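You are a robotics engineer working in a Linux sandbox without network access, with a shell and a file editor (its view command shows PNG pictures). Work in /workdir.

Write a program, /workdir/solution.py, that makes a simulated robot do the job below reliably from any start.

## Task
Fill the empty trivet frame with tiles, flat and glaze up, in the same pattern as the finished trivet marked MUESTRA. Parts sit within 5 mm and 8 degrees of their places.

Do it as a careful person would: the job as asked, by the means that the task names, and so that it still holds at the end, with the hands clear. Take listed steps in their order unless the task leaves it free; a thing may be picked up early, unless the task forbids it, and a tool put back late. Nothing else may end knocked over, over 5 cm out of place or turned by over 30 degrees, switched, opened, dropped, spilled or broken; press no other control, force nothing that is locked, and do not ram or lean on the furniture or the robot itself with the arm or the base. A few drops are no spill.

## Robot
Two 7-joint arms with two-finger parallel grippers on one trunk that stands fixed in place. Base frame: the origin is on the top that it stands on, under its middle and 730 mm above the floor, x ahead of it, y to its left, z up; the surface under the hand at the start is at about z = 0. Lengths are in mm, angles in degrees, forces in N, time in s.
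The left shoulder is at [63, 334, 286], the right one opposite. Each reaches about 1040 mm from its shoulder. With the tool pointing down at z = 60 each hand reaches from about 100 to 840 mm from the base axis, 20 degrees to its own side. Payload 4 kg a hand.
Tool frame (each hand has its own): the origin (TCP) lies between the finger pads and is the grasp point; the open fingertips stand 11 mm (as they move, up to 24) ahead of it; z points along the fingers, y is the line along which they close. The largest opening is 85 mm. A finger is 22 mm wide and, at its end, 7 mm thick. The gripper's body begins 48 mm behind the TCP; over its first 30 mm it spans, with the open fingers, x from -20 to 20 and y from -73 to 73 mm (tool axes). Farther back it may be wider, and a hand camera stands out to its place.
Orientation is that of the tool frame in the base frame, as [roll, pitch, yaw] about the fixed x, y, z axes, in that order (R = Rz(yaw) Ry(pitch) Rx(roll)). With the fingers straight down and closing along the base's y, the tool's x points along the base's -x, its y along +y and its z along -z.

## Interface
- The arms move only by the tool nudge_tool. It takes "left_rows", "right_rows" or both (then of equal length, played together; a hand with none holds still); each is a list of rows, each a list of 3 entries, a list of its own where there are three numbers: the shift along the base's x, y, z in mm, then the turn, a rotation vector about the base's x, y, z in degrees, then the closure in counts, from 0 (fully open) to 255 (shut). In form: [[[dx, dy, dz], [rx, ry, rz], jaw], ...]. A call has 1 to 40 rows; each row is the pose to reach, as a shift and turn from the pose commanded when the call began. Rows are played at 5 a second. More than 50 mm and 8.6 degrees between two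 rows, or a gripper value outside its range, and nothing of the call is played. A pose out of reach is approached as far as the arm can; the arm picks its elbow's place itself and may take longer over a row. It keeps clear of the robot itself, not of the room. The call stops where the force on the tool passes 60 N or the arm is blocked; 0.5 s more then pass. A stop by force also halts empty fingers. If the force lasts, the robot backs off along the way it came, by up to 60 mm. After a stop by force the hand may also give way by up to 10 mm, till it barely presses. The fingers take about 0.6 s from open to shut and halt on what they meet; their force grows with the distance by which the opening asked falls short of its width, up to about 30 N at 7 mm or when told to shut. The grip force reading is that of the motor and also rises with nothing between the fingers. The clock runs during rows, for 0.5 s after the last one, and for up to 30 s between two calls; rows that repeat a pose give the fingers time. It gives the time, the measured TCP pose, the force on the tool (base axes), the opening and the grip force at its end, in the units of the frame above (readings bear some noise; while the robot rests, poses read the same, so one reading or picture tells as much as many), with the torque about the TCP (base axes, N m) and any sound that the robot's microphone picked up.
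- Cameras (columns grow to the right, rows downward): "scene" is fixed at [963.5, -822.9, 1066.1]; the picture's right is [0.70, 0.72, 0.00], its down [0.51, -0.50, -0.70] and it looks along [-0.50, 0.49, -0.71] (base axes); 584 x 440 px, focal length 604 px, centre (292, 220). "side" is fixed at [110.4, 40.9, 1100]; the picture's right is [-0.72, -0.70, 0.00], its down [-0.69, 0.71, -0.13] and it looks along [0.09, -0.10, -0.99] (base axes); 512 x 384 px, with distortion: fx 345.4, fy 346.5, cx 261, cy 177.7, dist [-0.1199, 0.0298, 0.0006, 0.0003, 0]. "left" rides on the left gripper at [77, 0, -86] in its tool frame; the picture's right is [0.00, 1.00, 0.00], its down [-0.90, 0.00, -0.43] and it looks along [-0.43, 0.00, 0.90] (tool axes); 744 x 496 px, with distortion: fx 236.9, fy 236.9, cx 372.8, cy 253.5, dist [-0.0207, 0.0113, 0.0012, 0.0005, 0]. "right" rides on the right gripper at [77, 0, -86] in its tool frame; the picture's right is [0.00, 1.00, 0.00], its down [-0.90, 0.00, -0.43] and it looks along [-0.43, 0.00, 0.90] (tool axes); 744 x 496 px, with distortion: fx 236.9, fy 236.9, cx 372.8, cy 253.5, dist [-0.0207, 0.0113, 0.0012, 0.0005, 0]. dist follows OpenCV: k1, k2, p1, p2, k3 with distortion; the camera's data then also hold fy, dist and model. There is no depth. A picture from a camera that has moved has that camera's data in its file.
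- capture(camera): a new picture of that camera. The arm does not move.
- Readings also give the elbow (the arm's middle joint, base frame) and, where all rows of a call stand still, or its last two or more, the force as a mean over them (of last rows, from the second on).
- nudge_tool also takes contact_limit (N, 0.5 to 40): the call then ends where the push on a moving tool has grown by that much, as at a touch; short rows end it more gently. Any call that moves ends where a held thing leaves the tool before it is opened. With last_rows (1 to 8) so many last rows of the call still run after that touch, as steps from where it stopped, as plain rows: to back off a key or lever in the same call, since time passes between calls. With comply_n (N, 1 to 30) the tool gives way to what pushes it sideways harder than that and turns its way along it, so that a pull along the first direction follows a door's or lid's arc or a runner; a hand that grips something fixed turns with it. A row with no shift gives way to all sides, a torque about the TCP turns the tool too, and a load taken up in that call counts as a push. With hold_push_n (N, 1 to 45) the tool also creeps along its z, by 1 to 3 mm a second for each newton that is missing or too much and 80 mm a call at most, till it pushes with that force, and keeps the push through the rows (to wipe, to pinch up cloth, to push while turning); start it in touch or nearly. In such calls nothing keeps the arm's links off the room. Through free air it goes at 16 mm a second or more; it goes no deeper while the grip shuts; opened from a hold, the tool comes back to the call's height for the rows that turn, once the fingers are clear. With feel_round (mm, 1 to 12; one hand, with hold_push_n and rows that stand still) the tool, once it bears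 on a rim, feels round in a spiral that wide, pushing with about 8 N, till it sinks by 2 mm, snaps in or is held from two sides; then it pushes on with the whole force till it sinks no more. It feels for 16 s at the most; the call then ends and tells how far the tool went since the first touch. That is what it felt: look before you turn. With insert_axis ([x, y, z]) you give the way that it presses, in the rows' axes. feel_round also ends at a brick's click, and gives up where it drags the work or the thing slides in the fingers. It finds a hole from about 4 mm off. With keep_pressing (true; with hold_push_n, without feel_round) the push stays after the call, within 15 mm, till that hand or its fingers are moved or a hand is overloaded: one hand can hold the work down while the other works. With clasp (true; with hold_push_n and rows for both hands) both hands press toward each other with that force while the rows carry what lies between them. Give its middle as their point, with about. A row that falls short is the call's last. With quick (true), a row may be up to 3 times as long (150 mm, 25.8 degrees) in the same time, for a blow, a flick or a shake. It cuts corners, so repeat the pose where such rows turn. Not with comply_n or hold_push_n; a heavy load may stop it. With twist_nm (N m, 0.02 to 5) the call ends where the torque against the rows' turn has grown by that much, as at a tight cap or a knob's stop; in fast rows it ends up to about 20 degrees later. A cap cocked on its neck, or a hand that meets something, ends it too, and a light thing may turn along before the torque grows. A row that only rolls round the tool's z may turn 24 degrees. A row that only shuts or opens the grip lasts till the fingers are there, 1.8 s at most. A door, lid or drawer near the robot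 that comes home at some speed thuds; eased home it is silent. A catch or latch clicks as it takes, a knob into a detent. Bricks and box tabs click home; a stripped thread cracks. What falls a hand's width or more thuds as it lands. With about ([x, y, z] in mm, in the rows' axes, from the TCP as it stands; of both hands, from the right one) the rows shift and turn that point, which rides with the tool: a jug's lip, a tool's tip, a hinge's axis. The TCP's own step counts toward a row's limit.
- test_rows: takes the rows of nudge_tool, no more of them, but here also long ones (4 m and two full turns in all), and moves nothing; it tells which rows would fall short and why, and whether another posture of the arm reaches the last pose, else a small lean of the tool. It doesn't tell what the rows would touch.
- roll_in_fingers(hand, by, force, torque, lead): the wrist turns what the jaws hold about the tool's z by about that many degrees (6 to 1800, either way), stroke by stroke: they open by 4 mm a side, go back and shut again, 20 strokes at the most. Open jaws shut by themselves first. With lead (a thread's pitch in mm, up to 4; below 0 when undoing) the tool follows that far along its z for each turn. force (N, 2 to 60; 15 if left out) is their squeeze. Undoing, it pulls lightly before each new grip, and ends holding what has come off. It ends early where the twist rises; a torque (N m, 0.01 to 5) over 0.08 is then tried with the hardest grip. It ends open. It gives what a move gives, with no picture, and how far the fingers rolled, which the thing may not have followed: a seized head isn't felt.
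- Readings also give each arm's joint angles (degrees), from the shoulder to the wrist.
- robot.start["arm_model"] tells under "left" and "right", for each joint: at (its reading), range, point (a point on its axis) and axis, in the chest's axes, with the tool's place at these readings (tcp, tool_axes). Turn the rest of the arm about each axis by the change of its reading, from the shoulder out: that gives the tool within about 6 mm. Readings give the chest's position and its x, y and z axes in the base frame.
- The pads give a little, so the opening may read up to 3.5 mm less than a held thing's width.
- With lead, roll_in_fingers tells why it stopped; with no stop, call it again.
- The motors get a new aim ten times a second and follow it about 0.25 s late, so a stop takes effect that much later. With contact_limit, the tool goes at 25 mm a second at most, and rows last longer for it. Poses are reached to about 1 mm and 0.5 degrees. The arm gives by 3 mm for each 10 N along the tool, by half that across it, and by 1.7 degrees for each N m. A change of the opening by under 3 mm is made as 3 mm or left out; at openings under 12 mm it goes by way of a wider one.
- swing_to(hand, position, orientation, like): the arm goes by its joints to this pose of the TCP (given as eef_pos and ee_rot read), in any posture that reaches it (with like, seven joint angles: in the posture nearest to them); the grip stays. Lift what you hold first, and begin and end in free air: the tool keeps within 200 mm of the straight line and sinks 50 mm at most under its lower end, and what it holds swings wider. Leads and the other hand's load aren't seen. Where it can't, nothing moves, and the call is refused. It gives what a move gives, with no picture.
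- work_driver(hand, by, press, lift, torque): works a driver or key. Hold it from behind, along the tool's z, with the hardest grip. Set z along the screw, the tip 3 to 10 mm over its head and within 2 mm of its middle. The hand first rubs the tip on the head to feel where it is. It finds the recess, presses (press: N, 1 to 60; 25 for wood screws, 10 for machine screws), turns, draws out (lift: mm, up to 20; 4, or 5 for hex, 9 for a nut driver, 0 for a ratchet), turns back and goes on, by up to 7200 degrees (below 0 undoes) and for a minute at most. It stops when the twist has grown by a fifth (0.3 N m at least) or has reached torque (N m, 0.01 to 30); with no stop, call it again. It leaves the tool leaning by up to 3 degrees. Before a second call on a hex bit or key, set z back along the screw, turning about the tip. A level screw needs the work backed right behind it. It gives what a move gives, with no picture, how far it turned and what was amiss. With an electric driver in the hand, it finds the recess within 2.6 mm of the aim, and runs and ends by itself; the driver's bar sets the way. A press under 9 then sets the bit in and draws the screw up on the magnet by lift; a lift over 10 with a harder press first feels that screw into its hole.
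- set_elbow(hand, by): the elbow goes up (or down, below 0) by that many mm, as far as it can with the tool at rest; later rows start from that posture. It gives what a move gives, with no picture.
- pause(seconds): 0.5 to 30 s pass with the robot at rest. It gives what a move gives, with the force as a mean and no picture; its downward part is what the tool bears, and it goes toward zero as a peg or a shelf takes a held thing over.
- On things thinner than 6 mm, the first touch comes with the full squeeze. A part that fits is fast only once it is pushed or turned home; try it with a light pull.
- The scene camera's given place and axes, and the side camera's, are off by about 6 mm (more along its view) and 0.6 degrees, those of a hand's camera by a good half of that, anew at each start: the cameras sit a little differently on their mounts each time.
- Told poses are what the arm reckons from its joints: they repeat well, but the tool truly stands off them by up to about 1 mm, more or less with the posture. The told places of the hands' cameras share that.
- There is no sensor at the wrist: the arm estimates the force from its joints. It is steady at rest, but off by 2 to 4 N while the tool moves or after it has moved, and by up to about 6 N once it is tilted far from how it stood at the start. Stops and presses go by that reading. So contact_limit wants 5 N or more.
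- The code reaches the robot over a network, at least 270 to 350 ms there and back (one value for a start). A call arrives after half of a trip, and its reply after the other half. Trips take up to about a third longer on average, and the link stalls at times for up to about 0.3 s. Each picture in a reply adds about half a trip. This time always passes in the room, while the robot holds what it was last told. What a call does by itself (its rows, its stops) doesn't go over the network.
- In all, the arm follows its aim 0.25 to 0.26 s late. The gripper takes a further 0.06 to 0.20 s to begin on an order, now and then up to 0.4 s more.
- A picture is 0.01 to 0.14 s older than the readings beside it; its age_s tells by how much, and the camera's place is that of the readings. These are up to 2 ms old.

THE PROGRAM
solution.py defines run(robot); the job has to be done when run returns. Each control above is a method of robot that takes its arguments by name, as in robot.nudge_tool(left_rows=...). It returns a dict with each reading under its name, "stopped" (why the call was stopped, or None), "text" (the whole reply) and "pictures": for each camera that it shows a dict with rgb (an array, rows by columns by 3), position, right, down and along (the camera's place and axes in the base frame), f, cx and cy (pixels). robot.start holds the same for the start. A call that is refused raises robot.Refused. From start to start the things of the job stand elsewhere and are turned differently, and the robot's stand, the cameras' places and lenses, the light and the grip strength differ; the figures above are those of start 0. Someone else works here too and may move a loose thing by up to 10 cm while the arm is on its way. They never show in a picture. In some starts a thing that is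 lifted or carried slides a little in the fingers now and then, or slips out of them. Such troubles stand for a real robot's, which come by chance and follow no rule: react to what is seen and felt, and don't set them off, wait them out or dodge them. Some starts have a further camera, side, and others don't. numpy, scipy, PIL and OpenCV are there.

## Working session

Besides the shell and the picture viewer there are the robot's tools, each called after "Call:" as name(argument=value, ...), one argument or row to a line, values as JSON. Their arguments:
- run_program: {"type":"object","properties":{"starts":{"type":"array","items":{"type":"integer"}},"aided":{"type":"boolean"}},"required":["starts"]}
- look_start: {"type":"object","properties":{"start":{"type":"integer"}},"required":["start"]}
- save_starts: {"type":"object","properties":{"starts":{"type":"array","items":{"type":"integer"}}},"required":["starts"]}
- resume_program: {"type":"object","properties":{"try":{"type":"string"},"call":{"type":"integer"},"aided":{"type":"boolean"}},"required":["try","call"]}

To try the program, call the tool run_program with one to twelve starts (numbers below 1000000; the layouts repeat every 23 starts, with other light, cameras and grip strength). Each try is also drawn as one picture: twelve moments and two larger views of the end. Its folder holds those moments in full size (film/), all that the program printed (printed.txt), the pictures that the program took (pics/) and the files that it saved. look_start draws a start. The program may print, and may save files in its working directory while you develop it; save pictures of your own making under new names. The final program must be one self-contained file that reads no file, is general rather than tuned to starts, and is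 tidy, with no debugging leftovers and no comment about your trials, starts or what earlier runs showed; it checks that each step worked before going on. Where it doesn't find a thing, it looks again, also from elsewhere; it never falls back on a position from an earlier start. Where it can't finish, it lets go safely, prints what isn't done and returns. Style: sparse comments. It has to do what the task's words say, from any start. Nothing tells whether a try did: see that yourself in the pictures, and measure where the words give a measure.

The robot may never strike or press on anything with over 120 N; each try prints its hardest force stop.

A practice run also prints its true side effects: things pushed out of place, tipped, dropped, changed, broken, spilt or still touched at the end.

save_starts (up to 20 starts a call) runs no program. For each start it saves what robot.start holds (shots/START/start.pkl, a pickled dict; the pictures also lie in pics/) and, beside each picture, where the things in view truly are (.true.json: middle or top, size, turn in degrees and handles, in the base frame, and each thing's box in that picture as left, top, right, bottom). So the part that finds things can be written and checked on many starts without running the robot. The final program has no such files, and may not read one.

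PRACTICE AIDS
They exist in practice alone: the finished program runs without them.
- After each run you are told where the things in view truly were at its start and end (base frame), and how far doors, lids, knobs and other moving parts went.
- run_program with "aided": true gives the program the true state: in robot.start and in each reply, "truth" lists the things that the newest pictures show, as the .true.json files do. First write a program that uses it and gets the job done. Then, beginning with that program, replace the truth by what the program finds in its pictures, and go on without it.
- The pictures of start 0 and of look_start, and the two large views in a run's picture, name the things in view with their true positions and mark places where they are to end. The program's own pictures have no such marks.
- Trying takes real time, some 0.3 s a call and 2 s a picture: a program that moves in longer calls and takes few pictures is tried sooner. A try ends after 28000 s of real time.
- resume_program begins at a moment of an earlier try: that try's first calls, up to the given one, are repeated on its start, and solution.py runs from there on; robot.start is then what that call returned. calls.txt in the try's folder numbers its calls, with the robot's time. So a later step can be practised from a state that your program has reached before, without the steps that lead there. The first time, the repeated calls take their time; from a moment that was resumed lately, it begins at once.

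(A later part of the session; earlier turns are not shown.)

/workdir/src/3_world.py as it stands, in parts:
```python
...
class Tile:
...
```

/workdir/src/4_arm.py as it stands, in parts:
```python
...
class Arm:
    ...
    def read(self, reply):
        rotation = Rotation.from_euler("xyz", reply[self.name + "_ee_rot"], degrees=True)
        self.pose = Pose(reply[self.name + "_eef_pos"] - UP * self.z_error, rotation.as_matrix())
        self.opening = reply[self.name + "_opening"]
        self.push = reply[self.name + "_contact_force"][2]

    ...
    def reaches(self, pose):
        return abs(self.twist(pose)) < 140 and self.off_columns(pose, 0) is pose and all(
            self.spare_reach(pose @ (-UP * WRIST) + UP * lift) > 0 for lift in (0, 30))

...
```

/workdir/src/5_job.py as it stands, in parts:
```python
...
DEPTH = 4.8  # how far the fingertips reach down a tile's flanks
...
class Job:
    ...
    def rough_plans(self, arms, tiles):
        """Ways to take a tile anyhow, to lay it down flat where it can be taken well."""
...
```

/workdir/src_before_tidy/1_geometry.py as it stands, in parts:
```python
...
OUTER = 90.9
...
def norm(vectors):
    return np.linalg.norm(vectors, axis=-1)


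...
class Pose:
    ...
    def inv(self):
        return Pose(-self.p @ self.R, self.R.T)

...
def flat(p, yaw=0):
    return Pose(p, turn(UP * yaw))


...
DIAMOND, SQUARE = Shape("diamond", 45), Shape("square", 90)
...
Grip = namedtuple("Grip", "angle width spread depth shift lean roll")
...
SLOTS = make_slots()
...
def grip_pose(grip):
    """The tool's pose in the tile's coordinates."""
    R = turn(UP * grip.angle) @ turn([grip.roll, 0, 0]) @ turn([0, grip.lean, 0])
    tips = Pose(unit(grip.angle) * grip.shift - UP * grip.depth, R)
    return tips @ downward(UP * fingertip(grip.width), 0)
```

Call:
run_program(
  starts=[122,116,123,5003,5004,5005,5006,5007,5008,5009,5010,5021],
)

```text
start 122: the program ran to its end; ended at 701 s after 402 calls; force stops 0; side effects: none; picture: runs/031_start122/film.png
truly, at the start (base frame, mm): empty trivet frame middle [231.0, -190.0, 9.0], turned -80.0 degrees; green diamond tile middle [170.0, 14.0, 13.0], turned 98.0 degrees; yellow diamond tile middle [351.0, -387.0, 15.0], turned -89.0 degrees; green diamond tile middle [432.0, -333.0, 15.0], turned 178.0 degrees; yellow diamond tile middle [351.0, -3.0, 15.0], turned -95.0 degrees; green diamond tile middle [363.0, 159.0, 15.0], turned 78.0 degrees; yellow diamond tile middle [190.0, -572.0, 15.0], turned 142.0 degrees; green diamond tile middle [304.0, -464.0, 15.0], turned 8.0 degrees; yellow diamond tile middle [248.0, 15.0, 15.0], turned 21.0 degrees; blue square tile middle [254.0, 107.0, 15.0], turned -43.0 degrees; blue square tile middle [437.0, 102.0, 15.0], turned -15.0 degrees; blue square tile middle [122.0, -477.0, 7.0], turned 150.0 degrees; blue square tile middle [334.0, -591.0, 14.0], turned -142.0 degrees; black diamond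 tile middle [423.0, -3.0, 15.0], turned -97.0 degrees; star tile board middle [315.0, 65.0, 4.0], turned -90.0 degrees; cut tile board middle [315.0, -455.0, 4.0], turned -90.0 degrees
truly, at the end (base frame, mm): empty trivet frame middle [231.0, -190.0, 9.0], turned -80.0 degrees; green diamond tile middle [254.0, -226.0, 17.0], turned 123.0 degrees; yellow diamond tile middle [271.0, -200.0, 17.0], turned -13.0 degrees; green diamond tile middle [267.0, -167.0, 17.0], turned -147.0 degrees; yellow diamond tile middle [222.0, -229.0, 17.0], turned -104.0 degrees; green diamond tile middle [195.0, -212.0, 17.0], turned 33.0 degrees; yellow diamond tile middle [240.0, -150.0, 17.0], turned -102.0 degrees; green diamond tile middle [209.0, -154.0, 17.0], turned 123.0 degrees; yellow diamond tile middle [192.0, -181.0, 17.0], turned -13.0 degrees; blue square tile middle [169.0, -146.0, 17.0], turned -80.0 degrees; blue square tile middle [187.0, -253.0, 17.0], turned -80.0 degrees; blue square tile middle [293.0, -234.0, 17.0], turned -170.0 degrees; blue square tile middle [275.0, -128.0, 17.0], turned -80.0 degrees; cut tile board middle [315.0, -455.0, 4.0], turned -90.0 degrees; black diamond tile middle [279.0, -387.0, 15.0], turned -96.0 degrees; orange t-shirt middle [427.0, 358.0, 37.0], its own corners (two of the hem, then the upper outer ends) [[359.0, 356.0, 8.0], [415.0, 360.0, 8.0], [459.0, 263.0, 7.0], [372.0, 435.0, 7.0]], the middle of its top edge [530.0, 347.0, 8.0], 21% lying open
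Done
t [701.3, 402] cpu 24 worst [2.5 0.7]

start 116: the program ran to its end; ended at 664 s after 398 calls; force stops 0; side effects: none; picture: runs/031_start116/film.png
truly, at the start (base frame, mm): empty trivet frame middle [270.0, -148.0, 9.0], turned -90.0 degrees; green diamond tile middle [223.0, 34.0, 15.0], turned -91.0 degrees; yellow diamond tile middle [351.0, -337.0, 15.0], turned -89.0 degrees; green diamond tile middle [458.0, -338.0, 14.0], turned -138.0 degrees; yellow diamond tile middle [367.0, 31.0, 15.0], turned -96.0 degrees; green diamond tile middle [362.0, 125.0, 15.0], turned 102.0 degrees; yellow diamond tile middle [234.0, -463.0, 15.0], turned 143.0 degrees; green diamond tile middle [427.0, -444.0, 15.0], turned -13.0 degrees; yellow diamond tile middle [295.0, 32.0, 15.0], turned -98.0 degrees; blue square tile middle [241.0, 151.0, 15.0], turned -88.0 degrees; blue square tile middle [454.0, 206.0, 15.0], turned -111.0 degrees; blue square tile middle [84.0, -454.0, 7.0], turned -2.0 degrees; blue square tile middle [445.0, -530.0, 15.0], turned 99.0 degrees; black diamond tile middle [439.0, 29.0, 15.0], turned -98.0 degrees; finished trivet middle [484.0, -158.0, 28.0], turned -90.0 degrees; cut tile board middle [315.0, -405.0, 4.0], turned -90.0 degrees
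truly, at the end (base frame, mm): empty trivet frame middle [270.0, -148.0, 9.0], turned -90.0 degrees; green diamond tile middle [230.0, -163.0, 17.0], turned -157.0 degrees; yellow diamond tile middle [307.0, -164.0, 17.0], turned -22.0 degrees; green diamond tile middle [285.0, -186.0, 17.0], turned -67.0 degrees; yellow diamond tile middle [253.0, -184.0, 17.0], turned -113.0 degrees; green diamond tile middle [254.0, -108.0, 17.0], turned 112.0 degrees; yellow diamond tile middle [233.0, -132.0, 17.0], turned 157.0 degrees; green diamond tile middle [309.0, -132.0, 17.0], turned 23.0 degrees; yellow diamond tile middle [286.0, -110.0, 17.0], turned -112.0 degrees; blue square tile middle [216.0, -202.0, 17.0], turned -90.0 degrees; blue square tile middle [324.0, -94.0, 17.0], turned -90.0 degrees; blue square tile middle [216.0, -94.0, 17.0], turned 90.0 degrees; blue square tile middle [324.0, -202.0, 17.0], turned 180.0 degrees; cut tile board middle [315.0, -405.0, 4.0], turned -90.0 degrees; orange t-shirt middle [427.0, 408.0, 37.0], its own corners (two of the hem, then the upper outer ends) [[359.0, 406.0, 8.0], [415.0, 410.0, 8.0], [459.0, 313.0, 7.0], [372.0, 485.0, 7.0]], the middle of its top edge [530.0, 397.0, 8.0], 21% lying open; black diamond tile middle [279.0, -337.0, 15.0], turned -96.0 degrees
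Trying again: the fingers have no room over a tile
Done
t [663.5, 398] cpu 25 worst [2.3 0.6]

start 123: the program ran to its end; ended at 790 s after 471 calls; force stops 0; side effects: none; picture: runs/031_start123/film.png
truly, at the start (base frame, mm): empty trivet frame middle [238.0, -251.0, 9.0], turned -93.0 degrees; green diamond tile middle [172.0, -81.0, 14.0], turned -30.0 degrees; yellow diamond tile middle [436.0, -385.0, 15.0], turned -146.0 degrees; green diamond tile middle [402.0, -638.0, 15.0], turned -83.0 degrees; yellow diamond tile middle [351.0, -53.0, 15.0], turned -95.0 degrees; green diamond tile middle [321.0, 103.0, 15.0], turned -101.0 degrees; yellow diamond tile middle [211.0, -497.0, 15.0], turned 0.0 degrees; green diamond tile middle [354.0, -425.0, 15.0], turned 80.0 degrees; yellow diamond tile middle [283.0, -30.0, 15.0], turned -77.0 degrees; blue square tile middle [249.0, 90.0, 15.0], turned -30.0 degrees; blue square tile middle [392.0, 109.0, 15.0], turned -140.0 degrees; blue square tile middle [97.0, -563.0, 7.0], turned -161.0 degrees; blue square tile middle [442.0, -467.0, 15.0], turned -177.0 degrees; cut tile board middle [326.0, -514.0, 4.0], turned -86.0 degrees; black diamond tile middle [423.0, -53.0, 15.0], turned -97.0 degrees; black diamond tile middle [286.0, -448.0, 15.0], turned -93.0 degrees
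truly, at the end (base frame, mm): empty trivet frame middle [238.0, -251.0, 9.0], turned -93.0 degrees; green diamond tile middle [198.0, -265.0, 17.0], turned 20.0 degrees; yellow diamond tile middle [274.0, -268.0, 17.0], turned 155.0 degrees; green diamond tile middle [252.0, -291.0, 17.0], turned -70.0 degrees; yellow diamond tile middle [256.0, -214.0, 17.0], turned -115.0 degrees; green diamond tile middle [225.0, -212.0, 17.0], turned -70.0 degrees; yellow diamond tile middle [200.0, -234.0, 17.0], turned 155.0 degrees; green diamond tile middle [278.0, -237.0, 17.0], turned -159.0 degrees; yellow diamond tile middle [220.0, -286.0, 17.0], turned -116.0 degrees; blue square tile middle [187.0, -194.0, 17.0], turned -93.0 degrees; blue square tile middle [181.0, -303.0, 17.0], turned -92.0 degrees; blue square tile middle [289.0, -307.0, 17.0], turned -93.0 degrees; blue square tile middle [295.0, -200.0, 17.0], turned 177.0 degrees; cut tile board middle [326.0, -514.0, 4.0], turned -86.0 degrees; black diamond tile middle [286.0, -448.0, 15.0], turned -93.0 degrees; orange t-shirt middle [427.0, 308.0, 37.0], its own corners (two of the hem, then the upper outer ends) [[359.0, 306.0, 8.0], [415.0, 310.0, 8.0], [459.0, 213.0, 7.0], [372.0, 385.0, 7.0]], the middle of its top edge [530.0, 297.0, 8.0], 21% lying open
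Trying again: the fingers did not close on the tile's flanks
Trying again: the tile slipped out of the fingers
Trying again: the tile has slid in the fingers
Done
t [790.3, 471] cpu 33 worst [2.1 0.8]

start 5003: the program ran to its end; ended at 696 s after 410 calls; force stops 0; side effects: none; picture: runs/031_start5003/film.png
truly, at the start (base frame, mm): empty trivet frame middle [280.0, -195.0, 9.0], turned -90.0 degrees; green diamond tile middle [186.0, -33.0, 15.0], turned 9.0 degrees; yellow diamond tile middle [376.0, -405.0, 15.0], turned -56.0 degrees; green diamond tile middle [462.0, -412.0, 15.0], turned 121.0 degrees; yellow diamond tile middle [351.0, -3.0, 15.0], turned -95.0 degrees; green diamond tile middle [316.0, 153.0, 15.0], turned -64.0 degrees; yellow diamond tile middle [235.0, -406.0, 15.0], turned 87.0 degrees; green diamond tile middle [269.0, -579.0, 15.0], turned -24.0 degrees; yellow diamond tile middle [287.0, -40.0, 15.0], turned 95.0 degrees; blue square tile middle [235.0, 86.0, 15.0], turned -41.0 degrees; blue square tile middle [397.0, 173.0, 15.0], turned -60.0 degrees; blue square tile middle [170.0, -558.0, 14.0], turned 53.0 degrees; blue square tile middle [451.0, -507.0, 15.0], turned -90.0 degrees; black diamond tile middle [423.0, -3.0, 15.0], turned -97.0 degrees; cut tile board middle [323.0, -467.0, 4.0], turned -95.0 degrees; star tile board middle [315.0, 65.0, 4.0], turned -90.0 degrees
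truly, at the end (base frame, mm): empty trivet frame middle [280.0, -195.0, 9.0], turned -90.0 degrees; green diamond tile middle [320.0, -179.0, 17.0], turned 23.0 degrees; yellow diamond tile middle [317.0, -210.0, 17.0], turned -22.0 degrees; green diamond tile middle [296.0, -234.0, 17.0], turned 113.0 degrees; yellow diamond tile middle [241.0, -179.0, 17.0], turned -23.0 degrees; green diamond tile middle [241.0, -211.0, 17.0], turned -157.0 degrees; yellow diamond tile middle [263.0, -232.0, 17.0], turned 67.0 degrees; green diamond tile middle [264.0, -156.0, 17.0], turned 113.0 degrees; yellow diamond tile middle [296.0, -158.0, 17.0], turned 68.0 degrees; blue square tile middle [226.0, -249.0, 17.0], turned -90.0 degrees; blue square tile middle [334.0, -141.0, 17.0], turned -90.0 degrees; blue square tile middle [226.0, -141.0, 17.0], turned 180.0 degrees; blue square tile middle [334.0, -249.0, 17.0], turned -90.0 degrees; cut tile board middle [323.0, -467.0, 4.0], turned -95.0 degrees; black diamond tile middle [292.0, -397.0, 15.0], turned -101.0 degrees; orange t-shirt middle [427.0, 358.0, 37.0], its own corners (two of the hem, then the upper outer ends) [[359.0, 356.0, 8.0], [415.0, 360.0, 8.0], [459.0, 263.0, 7.0], [372.0, 435.0, 7.0]], the middle of its top edge [530.0, 347.0, 8.0], 21% lying open
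Trying again: the tile slipped out of the fingers
Trying again: the fingers did not close on the tile's flanks
Done
t [696.1, 410] cpu 28 worst [2.8 0.5]

start 5004: the program ran to its end; ended at 764 s after 439 calls; force stops 0; side effects: none; picture: runs/031_start5004/film.png
truly, at the start (base frame, mm): empty trivet frame middle [225.0, -132.0, 9.0], turned -1.0 degrees; green diamond tile middle [166.0, 46.0, 13.0], turned 3.0 degrees; yellow diamond tile middle [380.0, -335.0, 15.0], turned -101.0 degrees; green diamond tile middle [365.0, -423.0, 15.0], turned 16.0 degrees; yellow diamond tile middle [336.0, 181.0, 15.0], turned -119.0 degrees; green diamond tile middle [425.0, 230.0, 15.0], turned -176.0 degrees; yellow diamond tile middle [222.0, -539.0, 13.0], turned -91.0 degrees; green diamond tile middle [326.0, -513.0, 15.0], turned -51.0 degrees; yellow diamond tile middle [333.0, 67.0, 15.0], turned -122.0 degrees; blue square tile middle [254.0, 136.0, 15.0], turned -164.0 degrees; blue square tile middle [441.0, 153.0, 15.0], turned 141.0 degrees; blue square tile middle [260.0, -424.0, 15.0], turned -162.0 degrees; blue square tile middle [444.0, -520.0, 15.0], turned -162.0 degrees; finished trivet middle [484.0, -138.0, 28.0], turned -80.0 degrees; black diamond tile middle [423.0, 47.0, 15.0], turned -97.0 degrees; cut tile board middle [324.0, -420.0, 4.0], turned -103.0 degrees
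truly, at the end (base frame, mm): empty trivet frame middle [156.0, -125.0, 9.0], turned -1.0 degrees; green diamond tile middle [171.0, -165.0, 17.0], turned -68.0 degrees; yellow diamond tile middle [173.0, -89.0, 17.0], turned -112.0 degrees; green diamond tile middle [141.0, -86.0, 17.0], turned 112.0 degrees; yellow diamond tile middle [193.0, -142.0, 17.0], turned 157.0 degrees; green diamond tile middle [117.0, -140.0, 17.0], turned 22.0 degrees; yellow diamond tile middle [119.0, -109.0, 17.0], turned -23.0 degrees; green diamond tile middle [195.0, -110.0, 17.0], turned 23.0 degrees; yellow diamond tile middle [141.0, -162.0, 17.0], turned -113.0 degrees; blue square tile middle [209.0, -180.0, 17.0], turned 179.0 degrees; blue square tile middle [211.0, -73.0, 17.0], turned 89.0 degrees; blue square tile middle [101.0, -178.0, 17.0], turned -90.0 degrees; blue square tile middle [103.0, -71.0, 17.0], turned -92.0 degrees; cut tile board middle [324.0, -420.0, 4.0], turned -103.0 degrees; orange t-shirt middle [427.0, 408.0, 37.0], its own corners (two of the hem, then the upper outer ends) [[359.0, 406.0, 8.0], [415.0, 410.0, 8.0], [459.0, 313.0, 7.0], [372.0, 485.0, 7.0]], the middle of its top edge [530.0, 397.0, 8.0], 21% lying open; black diamond tile middle [305.0, -345.0, 15.0], turned -110.0 degrees
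Trying again: the views of the frame disagree
Trying again: the tile slipped out of the fingers
Done
t [764.3, 439] cpu 26 worst [2.8 1.4]

start 5005: the program ran to its end; ended at 839 s after 463 calls; force stops 0; side effects: none; picture: runs/031_start5005/film.png
truly, at the start (base frame, mm): empty trivet frame middle [273.0, -210.0, 9.0], turned -94.0 degrees; green diamond tile middle [191.0, 3.0, 15.0], turned -25.0 degrees; yellow diamond tile middle [351.0, -387.0, 15.0], turned -89.0 degrees; green diamond tile middle [447.0, -394.0, 15.0], turned 77.0 degrees; yellow diamond tile middle [358.0, -10.0, 15.0], turned -95.0 degrees; green diamond tile middle [380.0, 62.0, 15.0], turned 176.0 degrees; yellow diamond tile middle [212.0, -493.0, 15.0], turned -56.0 degrees; green diamond tile middle [353.0, -596.0, 13.0], turned -125.0 degrees; yellow diamond tile middle [286.0, -10.0, 15.0], turned -96.0 degrees; blue square tile middle [258.0, 141.0, 15.0], turned 97.0 degrees; blue square tile middle [433.0, 155.0, 15.0], turned -111.0 degrees; blue square tile middle [132.0, -432.0, 7.0], turned 102.0 degrees; blue square tile middle [440.0, -532.0, 15.0], turned -135.0 degrees; black diamond tile middle [430.0, -10.0, 15.0], turned -97.0 degrees; star tile board middle [322.0, 58.0, 4.0], turned -90.0 degrees; finished trivet middle [520.0, -188.0, 28.0], turned -84.0 degrees
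truly, at the end (base frame, mm): empty trivet frame middle [273.0, -210.0, 9.0], turned -94.0 degrees; green diamond tile middle [286.0, -250.0, 17.0], turned -71.0 degrees; yellow diamond tile middle [310.0, -228.0, 17.0], turned -26.0 degrees; green diamond tile middle [260.0, -170.0, 17.0], turned 109.0 degrees; yellow diamond tile middle [256.0, -245.0, 17.0], turned -116.0 degrees; green diamond tile middle [314.0, -196.0, 17.0], turned -160.0 degrees; yellow diamond tile middle [291.0, -173.0, 17.0], turned 65.0 degrees; green diamond tile middle [233.0, -223.0, 17.0], turned -161.0 degrees; yellow diamond tile middle [236.0, -191.0, 17.0], turned -26.0 degrees; blue square tile middle [222.0, -153.0, 17.0], turned 87.0 degrees; blue square tile middle [215.0, -260.0, 17.0], turned -94.0 degrees; blue square tile middle [330.0, -159.0, 17.0], turned 177.0 degrees; blue square tile middle [323.0, -267.0, 17.0], turned -94.0 degrees; cut tile board middle [315.0, -455.0, 4.0], turned -90.0 degrees; black diamond tile middle [279.0, -387.0, 15.0], turned -96.0 degrees; orange t-shirt middle [427.0, 358.0, 37.0], its own corners (two of the hem, then the upper outer ends) [[359.0, 356.0, 8.0], [415.0, 360.0, 8.0], [459.0, 263.0, 7.0], [372.0, 435.0, 7.0]], the middle of its top edge [530.0, 347.0, 8.0], 21% lying open
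Trying again: the fingers did not close on the tile's flanks
Trying again: the tile slipped out of the fingers
Trying again: the tile slipped out of the fingers
Trying again: the tile slipped out of the fingers
Done
t [838.5, 463] cpu 31 worst [2.5 1.2]

start 5006: the program ran to its end; ended at 771 s after 451 calls; force stops 0; side effects: none; picture: runs/031_start5006/film.png
truly, at the start (base frame, mm): empty trivet frame middle [230.0, -244.0, 9.0], turned -98.0 degrees; green diamond tile middle [217.0, -20.0, 15.0], turned -113.0 degrees; yellow diamond tile middle [279.0, -571.0, 15.0], turned 78.0 degrees; green diamond tile middle [466.0, -637.0, 13.0], turned 144.0 degrees; yellow diamond tile middle [368.0, -95.0, 15.0], turned -95.0 degrees; green diamond tile middle [449.0, 131.0, 15.0], turned -176.0 degrees; yellow diamond tile middle [207.0, -437.0, 15.0], turned -83.0 degrees; green diamond tile middle [428.0, -390.0, 15.0], turned -100.0 degrees; yellow diamond tile middle [293.0, -52.0, 15.0], turned -96.0 degrees; blue square tile middle [239.0, 125.0, 15.0], turned -79.0 degrees; blue square tile middle [379.0, 53.0, 15.0], turned 131.0 degrees; blue square tile middle [206.0, -586.0, 15.0], turned 36.0 degrees; blue square tile middle [383.0, -519.0, 15.0], turned -133.0 degrees; black diamond tile middle [437.0, -50.0, 15.0], turned -96.0 degrees; star tile board middle [328.0, 17.0, 4.0], turned -89.0 degrees; finished trivet middle [510.0, -245.0, 28.0], turned -90.0 degrees
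truly, at the end (base frame, mm): empty trivet frame middle [230.0, -244.0, 9.0], turned -98.0 degrees; green diamond tile middle [220.0, -203.0, 17.0], turned -76.0 degrees; yellow diamond tile middle [265.0, -265.0, 17.0], turned 150.0 degrees; green diamond tile middle [240.0, -286.0, 17.0], turned 105.0 degrees; yellow diamond tile middle [250.0, -208.0, 17.0], turned -121.0 degrees; green diamond tile middle [189.0, -254.0, 17.0], turned -165.0 degrees; yellow diamond tile middle [195.0, -223.0, 17.0], turned -31.0 degrees; green diamond tile middle [271.0, -234.0, 17.0], turned 15.0 degrees; yellow diamond tile middle [208.0, -279.0, 17.0], turned -122.0 degrees; blue square tile middle [276.0, -305.0, 17.0], turned -98.0 degrees; blue square tile middle [184.0, -183.0, 17.0], turned 82.0 degrees; blue square tile middle [169.0, -290.0, 17.0], turned 172.0 degrees; blue square tile middle [291.0, -198.0, 17.0], turned -98.0 degrees; cut tile board middle [315.0, -505.0, 4.0], turned -90.0 degrees; black diamond tile middle [279.0, -437.0, 15.0], turned -96.0 degrees; orange t-shirt middle [427.0, 308.0, 37.0], its own corners (two of the hem, then the upper outer ends) [[359.0, 306.0, 8.0], [415.0, 310.0, 8.0], [459.0, 213.0, 7.0], [372.0, 385.0, 7.0]], the middle of its top edge [530.0, 297.0, 8.0], 21% lying open
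Trying again: the fingers did not close on the tile's flanks
Done
t [770.7, 451] cpu 31 worst [2.4 0.8]

start 5007: the program ran to its end; ended at 680 s after 380 calls; force stops 0; side effects: none; picture: runs/031_start5007/film.png
truly, at the start (base frame, mm): empty trivet frame middle [266.0, -191.0, 9.0], turned 173.0 degrees; green diamond tile middle [164.0, -16.0, 13.0], turned 157.0 degrees; yellow diamond tile middle [462.0, -580.0, 14.0], turned -9.0 degrees; green diamond tile middle [423.0, -399.0, 15.0], turned 150.0 degrees; yellow diamond tile middle [351.0, -3.0, 15.0], turned -95.0 degrees; green diamond tile middle [341.0, 111.0, 15.0], turned 113.0 degrees; yellow diamond tile middle [207.0, -387.0, 15.0], turned -83.0 degrees; green diamond tile middle [301.0, -561.0, 15.0], turned 2.0 degrees; yellow diamond tile middle [279.0, -3.0, 15.0], turned -97.0 degrees; blue square tile middle [237.0, 136.0, 15.0], turned 12.0 degrees; blue square tile middle [452.0, 130.0, 15.0], turned 125.0 degrees; blue square tile middle [160.0, -513.0, 12.0], turned -78.0 degrees; blue square tile middle [422.0, -478.0, 15.0], turned 43.0 degrees; black diamond tile middle [423.0, -3.0, 15.0], turned -97.0 degrees; cut tile board middle [315.0, -455.0, 4.0], turned -90.0 degrees; black diamond tile middle [279.0, -387.0, 15.0], turned -96.0 degrees
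truly, at the end (base frame, mm): empty trivet frame middle [266.0, -191.0, 9.0], turned 173.0 degrees; green diamond tile middle [225.0, -201.0, 17.0], turned 16.0 degrees; yellow diamond tile middle [287.0, -157.0, 17.0], turned 61.0 degrees; green diamond tile middle [307.0, -180.0, 17.0], turned -164.0 degrees; yellow diamond tile middle [231.0, -170.0, 17.0], turned -29.0 degrees; green diamond tile middle [277.0, -231.0, 17.0], turned 106.0 degrees; yellow diamond tile middle [301.0, -212.0, 17.0], turned -29.0 degrees; green diamond tile middle [255.0, -150.0, 17.0], turned 106.0 degrees; yellow diamond tile middle [245.0, -225.0, 17.0], turned -120.0 degrees; blue square tile middle [206.0, -238.0, 17.0], turned -7.0 degrees; blue square tile middle [326.0, -144.0, 17.0], turned 83.0 degrees; blue square tile middle [218.0, -131.0, 17.0], turned 83.0 degrees; blue square tile middle [313.0, -251.0, 17.0], turned 84.0 degrees; cut tile board middle [315.0, -455.0, 4.0], turned -90.0 degrees; black diamond tile middle [279.0, -387.0, 15.0], turned -96.0 degrees; orange t-shirt middle [427.0, 358.0, 37.0], its own corners (two of the hem, then the upper outer ends) [[359.0, 356.0, 8.0], [415.0, 360.0, 8.0], [459.0, 263.0, 7.0], [372.0, 435.0, 7.0]], the middle of its top edge [530.0, 347.0, 8.0], 21% lying open
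Done
t [679.8, 380] cpu 23 worst [2.2 1.1]

start 5008: the program ran to its end; ended at 880 s after 480 calls; force stops 0; side effects: none; picture: runs/031_start5008/film.png
truly, at the start (base frame, mm): empty trivet frame middle [277.0, -261.0, 9.0], turned -90.0 degrees; green diamond tile middle [312.0, 41.0, 15.0], turned -98.0 degrees; yellow diamond tile middle [409.0, -549.0, 15.0], turned -135.0 degrees; green diamond tile middle [459.0, -430.0, 14.0], turned 132.0 degrees; yellow diamond tile middle [351.0, -53.0, 15.0], turned -95.0 degrees; green diamond tile middle [360.0, 128.0, 15.0], turned -11.0 degrees; yellow diamond tile middle [230.0, -587.0, 15.0], turned -63.0 degrees; green diamond tile middle [387.0, -638.0, 14.0], turned -10.0 degrees; yellow diamond tile middle [237.0, -100.0, 15.0], turned 83.0 degrees; blue square tile middle [217.0, 136.0, 15.0], turned 95.0 degrees; blue square tile middle [463.0, 101.0, 13.0], turned -76.0 degrees; blue square tile middle [113.0, -583.0, 7.0], turned -113.0 degrees; blue square tile middle [322.0, -568.0, 15.0], turned -165.0 degrees; black diamond tile middle [423.0, -53.0, 15.0], turned -97.0 degrees; star tile board middle [315.0, 15.0, 4.0], turned -90.0 degrees; cut tile board middle [313.0, -502.0, 4.0], turned -92.0 degrees
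truly, at the end (base frame, mm): empty trivet frame middle [277.0, -261.0, 9.0], turned -90.0 degrees; green diamond tile middle [261.0, -222.0, 17.0], turned -67.0 degrees; yellow diamond tile middle [293.0, -224.0, 17.0], turned -112.0 degrees; green diamond tile middle [317.0, -245.0, 17.0], turned -156.0 degrees; yellow diamond tile middle [241.0, -246.0, 17.0], turned -22.0 degrees; green diamond tile middle [294.0, -301.0, 17.0], turned -67.0 degrees; yellow diamond tile middle [315.0, -277.0, 17.0], turned -21.0 degrees; green diamond tile middle [238.0, -277.0, 17.0], turned 23.0 degrees; yellow diamond tile middle [261.0, -299.0, 17.0], turned 67.0 degrees; blue square tile middle [223.0, -208.0, 17.0], turned 90.0 degrees; blue square tile middle [224.0, -316.0, 17.0], turned -90.0 degrees; blue square tile middle [331.0, -207.0, 17.0], turned 0.0 degrees; blue square tile middle [332.0, -315.0, 17.0], turned -89.0 degrees; cut tile board middle [313.0, -502.0, 4.0], turned -92.0 degrees; black diamond tile middle [279.0, -433.0, 15.0], turned -98.0 degrees; orange t-shirt middle [427.0, 308.0, 37.0], its own corners (two of the hem, then the upper outer ends) [[359.0, 306.0, 8.0], [415.0, 310.0, 8.0], [459.0, 213.0, 7.0], [372.0, 385.0, 7.0]], the middle of its top edge [530.0, 297.0, 8.0], 21% lying open
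Trying again: the tile has slid in the fingers
Trying again: the tile slipped out of the fingers
Trying again: the tile has slid in the fingers
Trying again: the tile slipped out of the fingers
Done
t [879.5, 480] cpu 31 worst [2.8 1.4]

start 5009: the program ran to its end; ended at 755 s after 422 calls; force stops 0; side effects: none; picture: runs/031_start5009/film.png
truly, at the start (base frame, mm): empty trivet frame middle [270.0, -255.0, 9.0], turned -89.0 degrees; green diamond tile middle [303.0, 26.0, 15.0], turned -1.0 degrees; yellow diamond tile middle [351.0, -437.0, 15.0], turned -89.0 degrees; green diamond tile middle [465.0, -436.0, 12.0], turned 72.0 degrees; yellow diamond tile middle [344.0, -56.0, 15.0], turned -94.0 degrees; green diamond tile middle [322.0, 101.0, 15.0], turned 11.0 degrees; yellow diamond tile middle [207.0, -437.0, 15.0], turned -83.0 degrees; green diamond tile middle [360.0, -628.0, 15.0], turned -172.0 degrees; yellow diamond tile middle [258.0, -52.0, 15.0], turned 136.0 degrees; blue square tile middle [215.0, 60.0, 15.0], turned -86.0 degrees; blue square tile middle [394.0, 29.0, 15.0], turned -37.0 degrees; blue square tile middle [87.0, -481.0, 7.0], turned 22.0 degrees; blue square tile middle [272.0, -644.0, 13.0], turned 35.0 degrees; black diamond tile middle [416.0, -56.0, 15.0], turned -96.0 degrees; finished trivet middle [491.0, -245.0, 28.0], turned -90.0 degrees; cut tile board middle [315.0, -505.0, 4.0], turned -90.0 degrees
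truly, at the end (base frame, mm): empty trivet frame middle [270.0, -255.0, 9.0], turned -89.0 degrees; green diamond tile middle [309.0, -239.0, 17.0], turned 25.0 degrees; yellow diamond tile middle [307.0, -270.0, 17.0], turned -20.0 degrees; green diamond tile middle [232.0, -272.0, 17.0], turned 25.0 degrees; yellow diamond tile middle [255.0, -293.0, 17.0], turned -110.0 degrees; green diamond tile middle [287.0, -294.0, 17.0], turned -66.0 degrees; yellow diamond tile middle [286.0, -218.0, 17.0], turned 69.0 degrees; green diamond tile middle [253.0, -216.0, 17.0], turned -66.0 degrees; yellow diamond tile middle [233.0, -240.0, 17.0], turned 159.0 degrees; blue square tile middle [215.0, -203.0, 17.0], turned -89.0 degrees; blue square tile middle [218.0, -310.0, 17.0], turned -89.0 degrees; blue square tile middle [323.0, -200.0, 17.0], turned -178.0 degrees; blue square tile middle [326.0, -307.0, 17.0], turned 92.0 degrees; cut tile board middle [315.0, -505.0, 4.0], turned -90.0 degrees; black diamond tile middle [279.0, -437.0, 15.0], turned -96.0 degrees; orange t-shirt middle [426.0, 308.0, 37.0], its own corners (two of the hem, then the upper outer ends) [[359.0, 306.0, 8.0], [415.0, 310.0, 8.0], [459.0, 213.0, 7.0], [372.0, 385.0, 7.0]], the middle of its top edge [530.0, 297.0, 8.0], 21% lying open
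Done
t [754.4, 422] cpu 25 worst [2.1 0.9]

start 5010: the program ran to its end; ended at 695 s after 428 calls; force stops 0; side effects: none; picture: runs/031_start5010/film.png
truly, at the start (base frame, mm): empty trivet frame middle [227.0, -86.0, 9.0], turned 83.0 degrees; green diamond tile middle [224.0, 103.0, 15.0], turned -92.0 degrees; yellow diamond tile middle [363.0, -282.0, 15.0], turned -94.0 degrees; green diamond tile middle [437.0, -319.0, 15.0], turned 25.0 degrees; yellow diamond tile middle [368.0, 99.0, 15.0], turned -96.0 degrees; green diamond tile middle [386.0, 237.0, 15.0], turned -103.0 degrees; yellow diamond tile middle [169.0, -364.0, 13.0], turned -171.0 degrees; green diamond tile middle [360.0, -484.0, 15.0], turned -73.0 degrees; yellow diamond tile middle [296.0, 101.0, 15.0], turned -98.0 degrees; blue square tile middle [263.0, 183.0, 15.0], turned -160.0 degrees; blue square tile middle [460.0, 256.0, 15.0], turned -143.0 degrees; blue square tile middle [248.0, -455.0, 15.0], turned -177.0 degrees; blue square tile middle [294.0, -375.0, 15.0], turned 92.0 degrees; finished trivet middle [493.0, -83.0, 28.0], turned -88.0 degrees; black diamond tile middle [440.0, 97.0, 15.0], turned -99.0 degrees; star tile board middle [334.0, 168.0, 4.0], turned -92.0 degrees
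truly, at the end (base frame, mm): empty trivet frame middle [227.0, -86.0, 9.0], turned 83.0 degrees; green diamond tile middle [268.0, -75.0, 17.0], turned -163.0 degrees; yellow diamond tile middle [262.0, -107.0, 17.0], turned -28.0 degrees; green diamond tile middle [187.0, -97.0, 17.0], turned 16.0 degrees; yellow diamond tile middle [207.0, -120.0, 17.0], turned -118.0 degrees; green diamond tile middle [216.0, -45.0, 17.0], turned -74.0 degrees; yellow diamond tile middle [191.0, -67.0, 17.0], turned -29.0 degrees; green diamond tile middle [238.0, -127.0, 17.0], turned 106.0 degrees; yellow diamond tile middle [248.0, -51.0, 17.0], turned -118.0 degrees; blue square tile middle [167.0, -134.0, 17.0], turned 174.0 degrees; blue square tile middle [180.0, -26.0, 17.0], turned 173.0 degrees; blue square tile middle [287.0, -39.0, 17.0], turned -97.0 degrees; blue square tile middle [274.0, -146.0, 17.0], turned 84.0 degrees; orange t-shirt middle [427.0, 458.0, 37.0], its own corners (two of the hem, then the upper outer ends) [[359.0, 456.0, 8.0], [415.0, 460.0, 8.0], [459.0, 363.0, 7.0], [372.0, 535.0, 7.0]], the middle of its top edge [530.0, 447.0, 8.0], 21% lying open; small wash basket middle [430.0, 448.0, 33.0], turned -90.0 degrees; cut tile board middle [321.0, -347.0, 4.0], turned -95.0 degrees
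Trying again: the tile slipped out of the fingers
Trying again: the tile has slid in the fingers
Trying again: the tile slipped out of the fingers
Done
t [694.8, 428] cpu 26 worst [2.4 1.5]

start 5021: the program ran to its end; ended at 709 s after 416 calls; force stops 0; side effects: none; picture: runs/031_start5021/film.png
truly, at the start (base frame, mm): empty trivet frame middle [231.0, -190.0, 9.0], turned -80.0 degrees; green diamond tile middle [170.0, 14.0, 13.0], turned 98.0 degrees; yellow diamond tile middle [351.0, -387.0, 15.0], turned -89.0 degrees; green diamond tile middle [432.0, -333.0, 15.0], turned 178.0 degrees; yellow diamond tile middle [351.0, -3.0, 15.0], turned -95.0 degrees; green diamond tile middle [363.0, 159.0, 15.0], turned 78.0 degrees; yellow diamond tile middle [190.0, -572.0, 15.0], turned 142.0 degrees; green diamond tile middle [304.0, -464.0, 15.0], turned 8.0 degrees; yellow diamond tile middle [248.0, 15.0, 15.0], turned 21.0 degrees; blue square tile middle [254.0, 107.0, 15.0], turned -43.0 degrees; blue square tile middle [437.0, 102.0, 15.0], turned -15.0 degrees; blue square tile middle [122.0, -477.0, 7.0], turned 150.0 degrees; blue square tile middle [334.0, -591.0, 14.0], turned -142.0 degrees; black diamond tile middle [423.0, -3.0, 15.0], turned -97.0 degrees; finished trivet middle [490.0, -185.0, 28.0], turned -94.0 degrees; cut tile board middle [315.0, -455.0, 4.0], turned -90.0 degrees
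truly, at the end (base frame, mm): empty trivet frame middle [231.0, -190.0, 9.0], turned -80.0 degrees; green diamond tile middle [209.0, -155.0, 17.0], turned 122.0 degrees; yellow diamond tile middle [270.0, -200.0, 17.0], turned -12.0 degrees; green diamond tile middle [267.0, -168.0, 17.0], turned -147.0 degrees; yellow diamond tile middle [221.0, -230.0, 17.0], turned -104.0 degrees; green diamond tile middle [194.0, -213.0, 17.0], turned 32.0 degrees; yellow diamond tile middle [240.0, -151.0, 17.0], turned -101.0 degrees; green diamond tile middle [253.0, -226.0, 17.0], turned 123.0 degrees; yellow diamond tile middle [191.0, -181.0, 17.0], turned -12.0 degrees; blue square tile middle [169.0, -146.0, 17.0], turned -80.0 degrees; blue square tile middle [186.0, -253.0, 17.0], turned -80.0 degrees; blue square tile middle [293.0, -234.0, 17.0], turned -170.0 degrees; blue square tile middle [275.0, -128.0, 17.0], turned -80.0 degrees; cut tile board middle [315.0, -455.0, 4.0], turned -90.0 degrees; black diamond tile middle [279.0, -387.0, 15.0], turned -96.0 degrees; orange t-shirt middle [427.0, 358.0, 37.0], its own corners (two of the hem, then the upper outer ends) [[359.0, 356.0, 8.0], [415.0, 360.0, 8.0], [459.0, 263.0, 7.0], [372.0, 435.0, 7.0]], the middle of its top edge [530.0, 347.0, 8.0], 21% lying open
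Trying again: the tile has slid in the fingers
Done
t [708.4, 416] cpu 25 worst [2.8 0.9]
```

```bash
cd /workdir && n=$(grep -n "no room" runs/031_start116/dev.txt | head -1 | cut -d: -f1); sed -n "$((n-4)),$((n+8))p" runs/031_start116/dev.txt | sed 's/t\[-0\.  0\.\]//g; s/  */ /g; s/\[ /[/g' | cut -c1-180; grep -c "fell short" runs/031*/dev.txt | grep -v ":0"; grep -h "TEST" runs/031*/dev.txt | cut -c1-200 | head -5; sed -n 1,40p dev/rp.py
```

```text
[233 c129] play r 20 [97.8 -450.7 100. ] e [-0.2 0.6 -0.5] [0. -0.4 -0. ] F -1.5 op 84.8 J3/7 [-13.8, -5.1] 
[234 c130] play r 2 [80.3 -433.2 100. ] e [0.2 0.7 0. ] [-0.1 -0.2 -0.3] F -1.7 op 84.8 J3/7 [-9.2, -5.1] 
[234 c131] view 35 frame False n 14 seated 3
[234 c131] SLIDE blue [83.8 -454. 14. ] y-47.3 to [73.8 -471.3 14. ] y-47.3 
[234 c131] SETBACK slide the fingers have no room over a tile
[237 c132] play r 6 [85.2 -456.1 210. ] e [0.1 0.7 0.3] [-0.1 -0. 0.1] F -2.0 op 84.8 J3/7 [-7.7, 6.9] 
[237 c133] view 36 frame False n 14 seated 3
[240 c134] play r 6 [82.2 -434. 100. ] e [0.6 0.4 -0.2] [0.2 0.2 -0.1] F -0.8 op 84.8 J3/7 [-12.2, -14.1] 
[240 c135] view 37 frame False n 14 seated 3
[240 c136] TAKE right blue [83.6 -454.1 14. ] y-47.3 [-45. 42.8 56.8 7. 0. 24. 0. ] slot None cost 13.5
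[242 c137] play r 2 [83.3 -463. 90. ] e [-0.1 -0.1 -0.2] [0. 0.1 0.2] F -1.8 op 56.9 J3/7 [-10.6, -9.7] 
[246 c138] play r 13 [83.3 -463. 26.9] e [0. 0.4 0.1] [0. 0.1 0.1] F -0.1 op 56.9 J3/7 [-7.4, -10.9] 
[247 c139] play r 2 [83.3 -463. 26.9] e [0. 0.2 0.2] [0. 0.1 0.1] F 0.1 op 42.8 J3/7 [-7.4, -10.9] 
import glob,pickle,time,sys,json
exec("".join(open(f).read() for f in sorted(glob.glob('src/*.py'))))
sys.path.insert(0,'.'); from grid import grid
np.set_printoptions(precision=1,suppress=True,linewidth=200)
def P(p): return f'{p.p} y{p.yaw:.1f} t{p.tilt:.1f}'
class Run:
    def __init__(s,name):
        s.dir=glob.glob(f'runs/{name}')[0]; s.V=pickle.load(open(s.dir+'/views.pkl','rb'))
        s.files=sorted([f for f in glob.glob(s.dir+'/pics/*.png') if '/000_' not in f],key=lambda f:int(f.split('/')[-1].split('_')[0]))[-len(s.V):]
    def view(s,i):
        d=s.V[i]; j=json.load(open(s.files[i][:-3]+'json')); j['rgb']=cv2.imread(s.files[i])[...,::-1]
        return View(j,Pose(*d['tool']),d['opening'],Pose(*d['mount']))
    def tiles(s,i): return [Tile(c,SQUARE if n=='square' else DIAMOND,Pose(p,R),b) for c,n,p,R,b in s.V[min(i,len(s.V)-1)]['tiles']]
    def frame(s,i): return Pose(*s.V[i]['frame'])
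    def held(s,i):
        h=s.V[i]['held']; return h and Tile(h[0],SQUARE if h[0]=='blue' else DIAMOND,Pose(h[1],h[2]))
    def world(s,i):
        w=World([np.array([60,330.,0]),np.array([60,-330.,0]),np.zeros(3)]); d=s.V[i]
        w.frame=d['frame'] and Pose(*d['frame']); w.sample=d['sample'] and Pose(*d['sample']); w.pattern=d['pattern']; w.tiles=s.tiles(i)
        w.terrain.table=hull(np.array([[-100,-850],[750,-850],[750,700],[-100,700]])); return w
def show(v,tiles=(),at=None,half=70,k=3):
    im=cv2.cvtColor(np.uint8(np.clip(v.rgb,0,255)),cv2.COLOR_RGB2BGR)
    if at is None: k=1
    im=cv2.resize(im,None,fx=k,fy=k,interpolation=cv2.INTER_CUBIC)
    for t in tiles:
        px=(v.project(t.pose@t.shape.corners)+.5)*k-.5
        if np.abs(px).max()<5000: cv2.polylines(im,[np.int32(px*16)],True,(255,255,255) if t.level else (0,0,255),1,cv2.LINE_AA,4)
    if at is None: return im
    return cv2.getRectSubPix(im,(2*half*k,2*half*k),tuple(float(x) for x in (v.project(np.array(at,float))*k).round()+.5))
def wire(v,t,half=70,k=3):
    im=show(v,(),None); im=cv2.resize(im,None,fx=k,fy=k,interpolation=cv2.INTER_CUBIC)
    px=np.int32(((v.project(t.solid)+.5)*k-.5)*16)
    for idx,c in (([4,5,6,7],(255,255,255)),([0,4],(255,255,255)),([1,5],(255,255,255)),([2,6],(255,255,255)),([3,7],(255,255,255)),([0,1,2,3],(255,0,0))): cv2.polylines(im,[px[idx]],True,c,1,cv2.LINE_AA,4)
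    return cv2.getRectSubPix(im,(2*half*k,2*half*k),tuple(float(x) for x in (v.project(t.solid.mean(0))*k).round()+.5))
def idx(r,c): return min(range(len(r.V)),key=lambda i:abs(r.V[i]['call']-c))
def sheet(items,cols=3,half=90,k=2.6):
    ims=[]
    for n,c,p in items:
        r=Run(n); i=idx(r,c); im=show(r.view(i),r.tiles(i+1),p,half,3); im=cv2.resize(im,(int(180*k),)*2,interpolation=cv2.INTER_AREA)
        cv2.putText(im,f'{n} c{r.V[i]["call"]} v{i}',(4,14),0,.5,(0,255,255)); ims.append(im)
```

```bash
cd /workdir && cat > dev/cover.py <<'EOF'
exec(open('dev/rp.py').read())
from multiprocessing import Pool
class R:
    start=pickle.load(open('shots/7/start.pkl','rb')); Refused=KeyError
job=Job(R); w=job.world
w.terrain.off_board=np.full(w.terrain.wood.shape,400.); w.terrain.off_tall=w.terrain.off_board
def f(a):
    x,y=a; n=0
    for shape in (SQUARE,DIAMOND):
        for k in range(4):
            t=Tile('blue',shape,flat([x,y,14],7+k*shape.period/4))
            n+=bool(job.rough_plans(job.arms,[t]))
    return n
xs=range(0,221,20); ys=range(-540,-169,20)
with Pool(8) as p: o=np.array(p.map(f,[(x,y) for x in xs for y in ys])).reshape(len(xs),-1)
print('   ',*[f'{-y//10:2d}' for y in ys])
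for x,r in zip(xs,o): print(f'{x:3d}',*[' #' if np.hypot(x-60,y+330)<72 else ' .' if v==8 else f'{v:2d}' for v,y in zip(r,ys)])
EOF
nproc; time python3 dev/cover.py
```

```text
2
    54 52 50 48 46 44 42 40 38 36 34 32 30 28 26 24 22 20 18
  0  .  .  .  .  .  .  .  .  7  #  #  #  #  7  .  .  .  .  .
 20  .  .  .  .  .  .  .  .  #  #  #  #  #  #  7  .  .  .  .
 40  .  .  .  .  .  .  .  7  #  #  #  #  #  #  5  7  .  .  .
 60  .  .  .  .  .  .  .  #  #  #  #  #  #  #  #  .  .  .  .
 80  .  .  .  .  .  .  .  5  #  #  #  #  #  #  7  .  .  .  .
100  .  .  .  .  .  .  .  7  #  #  #  #  #  #  .  .  .  .  .
120  .  .  .  .  .  .  .  .  7  #  #  #  #  7  .  .  .  .  .
140  .  .  .  .  .  .  .  .  .  .  .  7  .  .  .  .  .  .  .
160  .  .  .  .  .  .  .  .  .  .  .  .  .  .  .  .  .  .  .
180  .  .  .  .  .  .  .  .  .  .  .  .  .  .  .  .  .  .  .
200  .  .  .  .  .  .  .  .  .  .  .  .  .  .  .  .  .  .  .
220  .  .  .  .  .  .  .  .  .  .  .  .  .  .  .  .  .  .  .
real	3m15.827s
user	6m24.641s
sys	0m1.645s
```

```bash
cd /workdir && cat > dev/cover2.py <<'EOF'
exec(open('dev/rp.py').read())
class R:
    start=pickle.load(open('shots/7/start.pkl','rb')); Refused=KeyError
job=Job(R)
def f(x,y):
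    n=m=0
    for yaw in (-15,0,15):
        F=flat([x,y,0],yaw)
        if min(norm(np.maximum(np.abs(F.inv()@c)[:2]-OUTER,0)) for c in ([60,-330,0],[0,0,0]))<55: continue
        m+=1
        n+=all(any(a.reaches(F@s.aim@grip_pose(Grip(an,w,w,DEPTH,0,l,0))) for l in (0,10,-10) for a in job.arms for an,w in s.shape.grips[:4]) for s in SLOTS)
    return '  #' if not m else '  .' if n==m else f'{n}/{m}'
ys=range(-360,1,20)
print('   ',*[f'{-y//10:3d}' for y in ys])
for x in range(120,341,20): print(x,*[f(x,y) for y in ys])
EOF
time python3 dev/cover2.py
```

```text
     36  34  32  30  28  26  24  22  20  18  16  14  12  10   8   6   4   2   0
120   #   #   #   #   #   #   #   #   # 0/2 1/3   .   .   #   #   #   #   #   #
140   #   #   #   #   #   #   #   # 0/1 0/2   .   .   .   .   .   .   #   #   #
160   #   #   #   #   #   #   #   # 0/1 0/2   .   .   .   .   .   .   .   .   .
180   #   #   #   #   #   #   #   # 1/2   .   .   .   .   .   .   .   .   .   .
200   #   #   #   #   .   .   .   .   .   .   .   .   .   .   .   .   .   .   .
220 1/3 0/3 0/3   .   .   .   .   .   .   .   .   .   .   .   .   .   .   .   .
240 1/3 2/3   .   .   .   .   .   .   .   .   .   .   .   .   .   .   .   .   .
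260 2/3   .   .   .   .   .   .   .   .   .   .   .   .   .   .   .   .   .   .
280   .   .   .   .   .   .   .   .   .   .   .   .   .   .   .   .   .   .   .
300   .   .   .   .   .   .   .   .   .   .   .   .   .   .   .   .   .   .   .
320   .   .   .   .   .   .   .   .   .   .   .   .   .   .   .   .   .   .   .
340   .   .   .   .   .   .   .   .   .   .   .   .   .   .   .   .   .   .   .
real	0m2.491s
user	0m2.626s
sys	0m0.040s
```

```bash
cd /workdir && for l in 15 20; do sed "s/for l in (0,10,-10)/for l in (0,10,-10,$l,-$l)/" dev/cover2.py > /tmp/c.py; python3 /tmp/c.py | head -9; done; grep "frame" runs/020_start13/dev.txt | grep -v False | sed -n '1p;$p' | cut -c1-100
```

```text
     36  34  32  30  28  26  24  22  20  18  16  14  12  10   8   6   4   2   0
120   #   #   #   #   #   #   #   #   # 1/2 2/3   .   .   #   #   #   #   #   #
140   #   #   #   #   #   #   #   # 0/1 0/2   .   .   .   .   .   .   #   #   #
160   #   #   #   #   #   #   #   # 0/1 1/2   .   .   .   .   .   .   .   .   .
180   #   #   #   #   #   #   #   # 1/2   .   .   .   .   .   .   .   .   .   .
200   #   #   #   #   .   .   .   .   .   .   .   .   .   .   .   .   .   .   .
220 1/3 0/3 0/3   .   .   .   .   .   .   .   .   .   .   .   .   .   .   .   .
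240 2/3 2/3   .   .   .   .   .   .   .   .   .   .   .   .   .   .   .   .   .
260   .   .   .   .   .   .   .   .   .   .   .   .   .   .   .   .   .   .   .
     36  34  32  30  28  26  24  22  20  18  16  14  12  10   8   6   4   2   0
120   #   #   #   #   #   #   #   #   # 1/2   .   .   .   #   #   #   #   #   #
140   #   #   #   #   #   #   #   # 0/1 1/2   .   .   .   .   .   .   #   #   #
160   #   #   #   #   #   #   #   # 0/1   .   .   .   .   .   .   .   .   .   .
180   #   #   #   #   #   #   #   #   .   .   .   .   .   .   .   .   .   .   .
200   #   #   #   #   .   .   .   .   .   .   .   .   .   .   .   .   .   .   .
220 1/3 0/3 0/3   .   .   .   .   .   .   .   .   .   .   .   .   .   .   .   .
240 2/3 2/3   .   .   .   .   .   .   .   .   .   .   .   .   .   .   .   .   .
260   .   .   .   .   .   .   .   .   .   .   .   .   .   .   .   .   .   .   .
[22 c6]   view 1 frame [ 228.7 -127.8    0. ] y-1.6 t[-0.  0.] n 10 seated 0 +yellow[340.6 181.2  22
[1210 c695]   view 172 frame [ 164.9 -143.4    0. ] y-0.6 t[-0.  0.] n 14 seated 12
```

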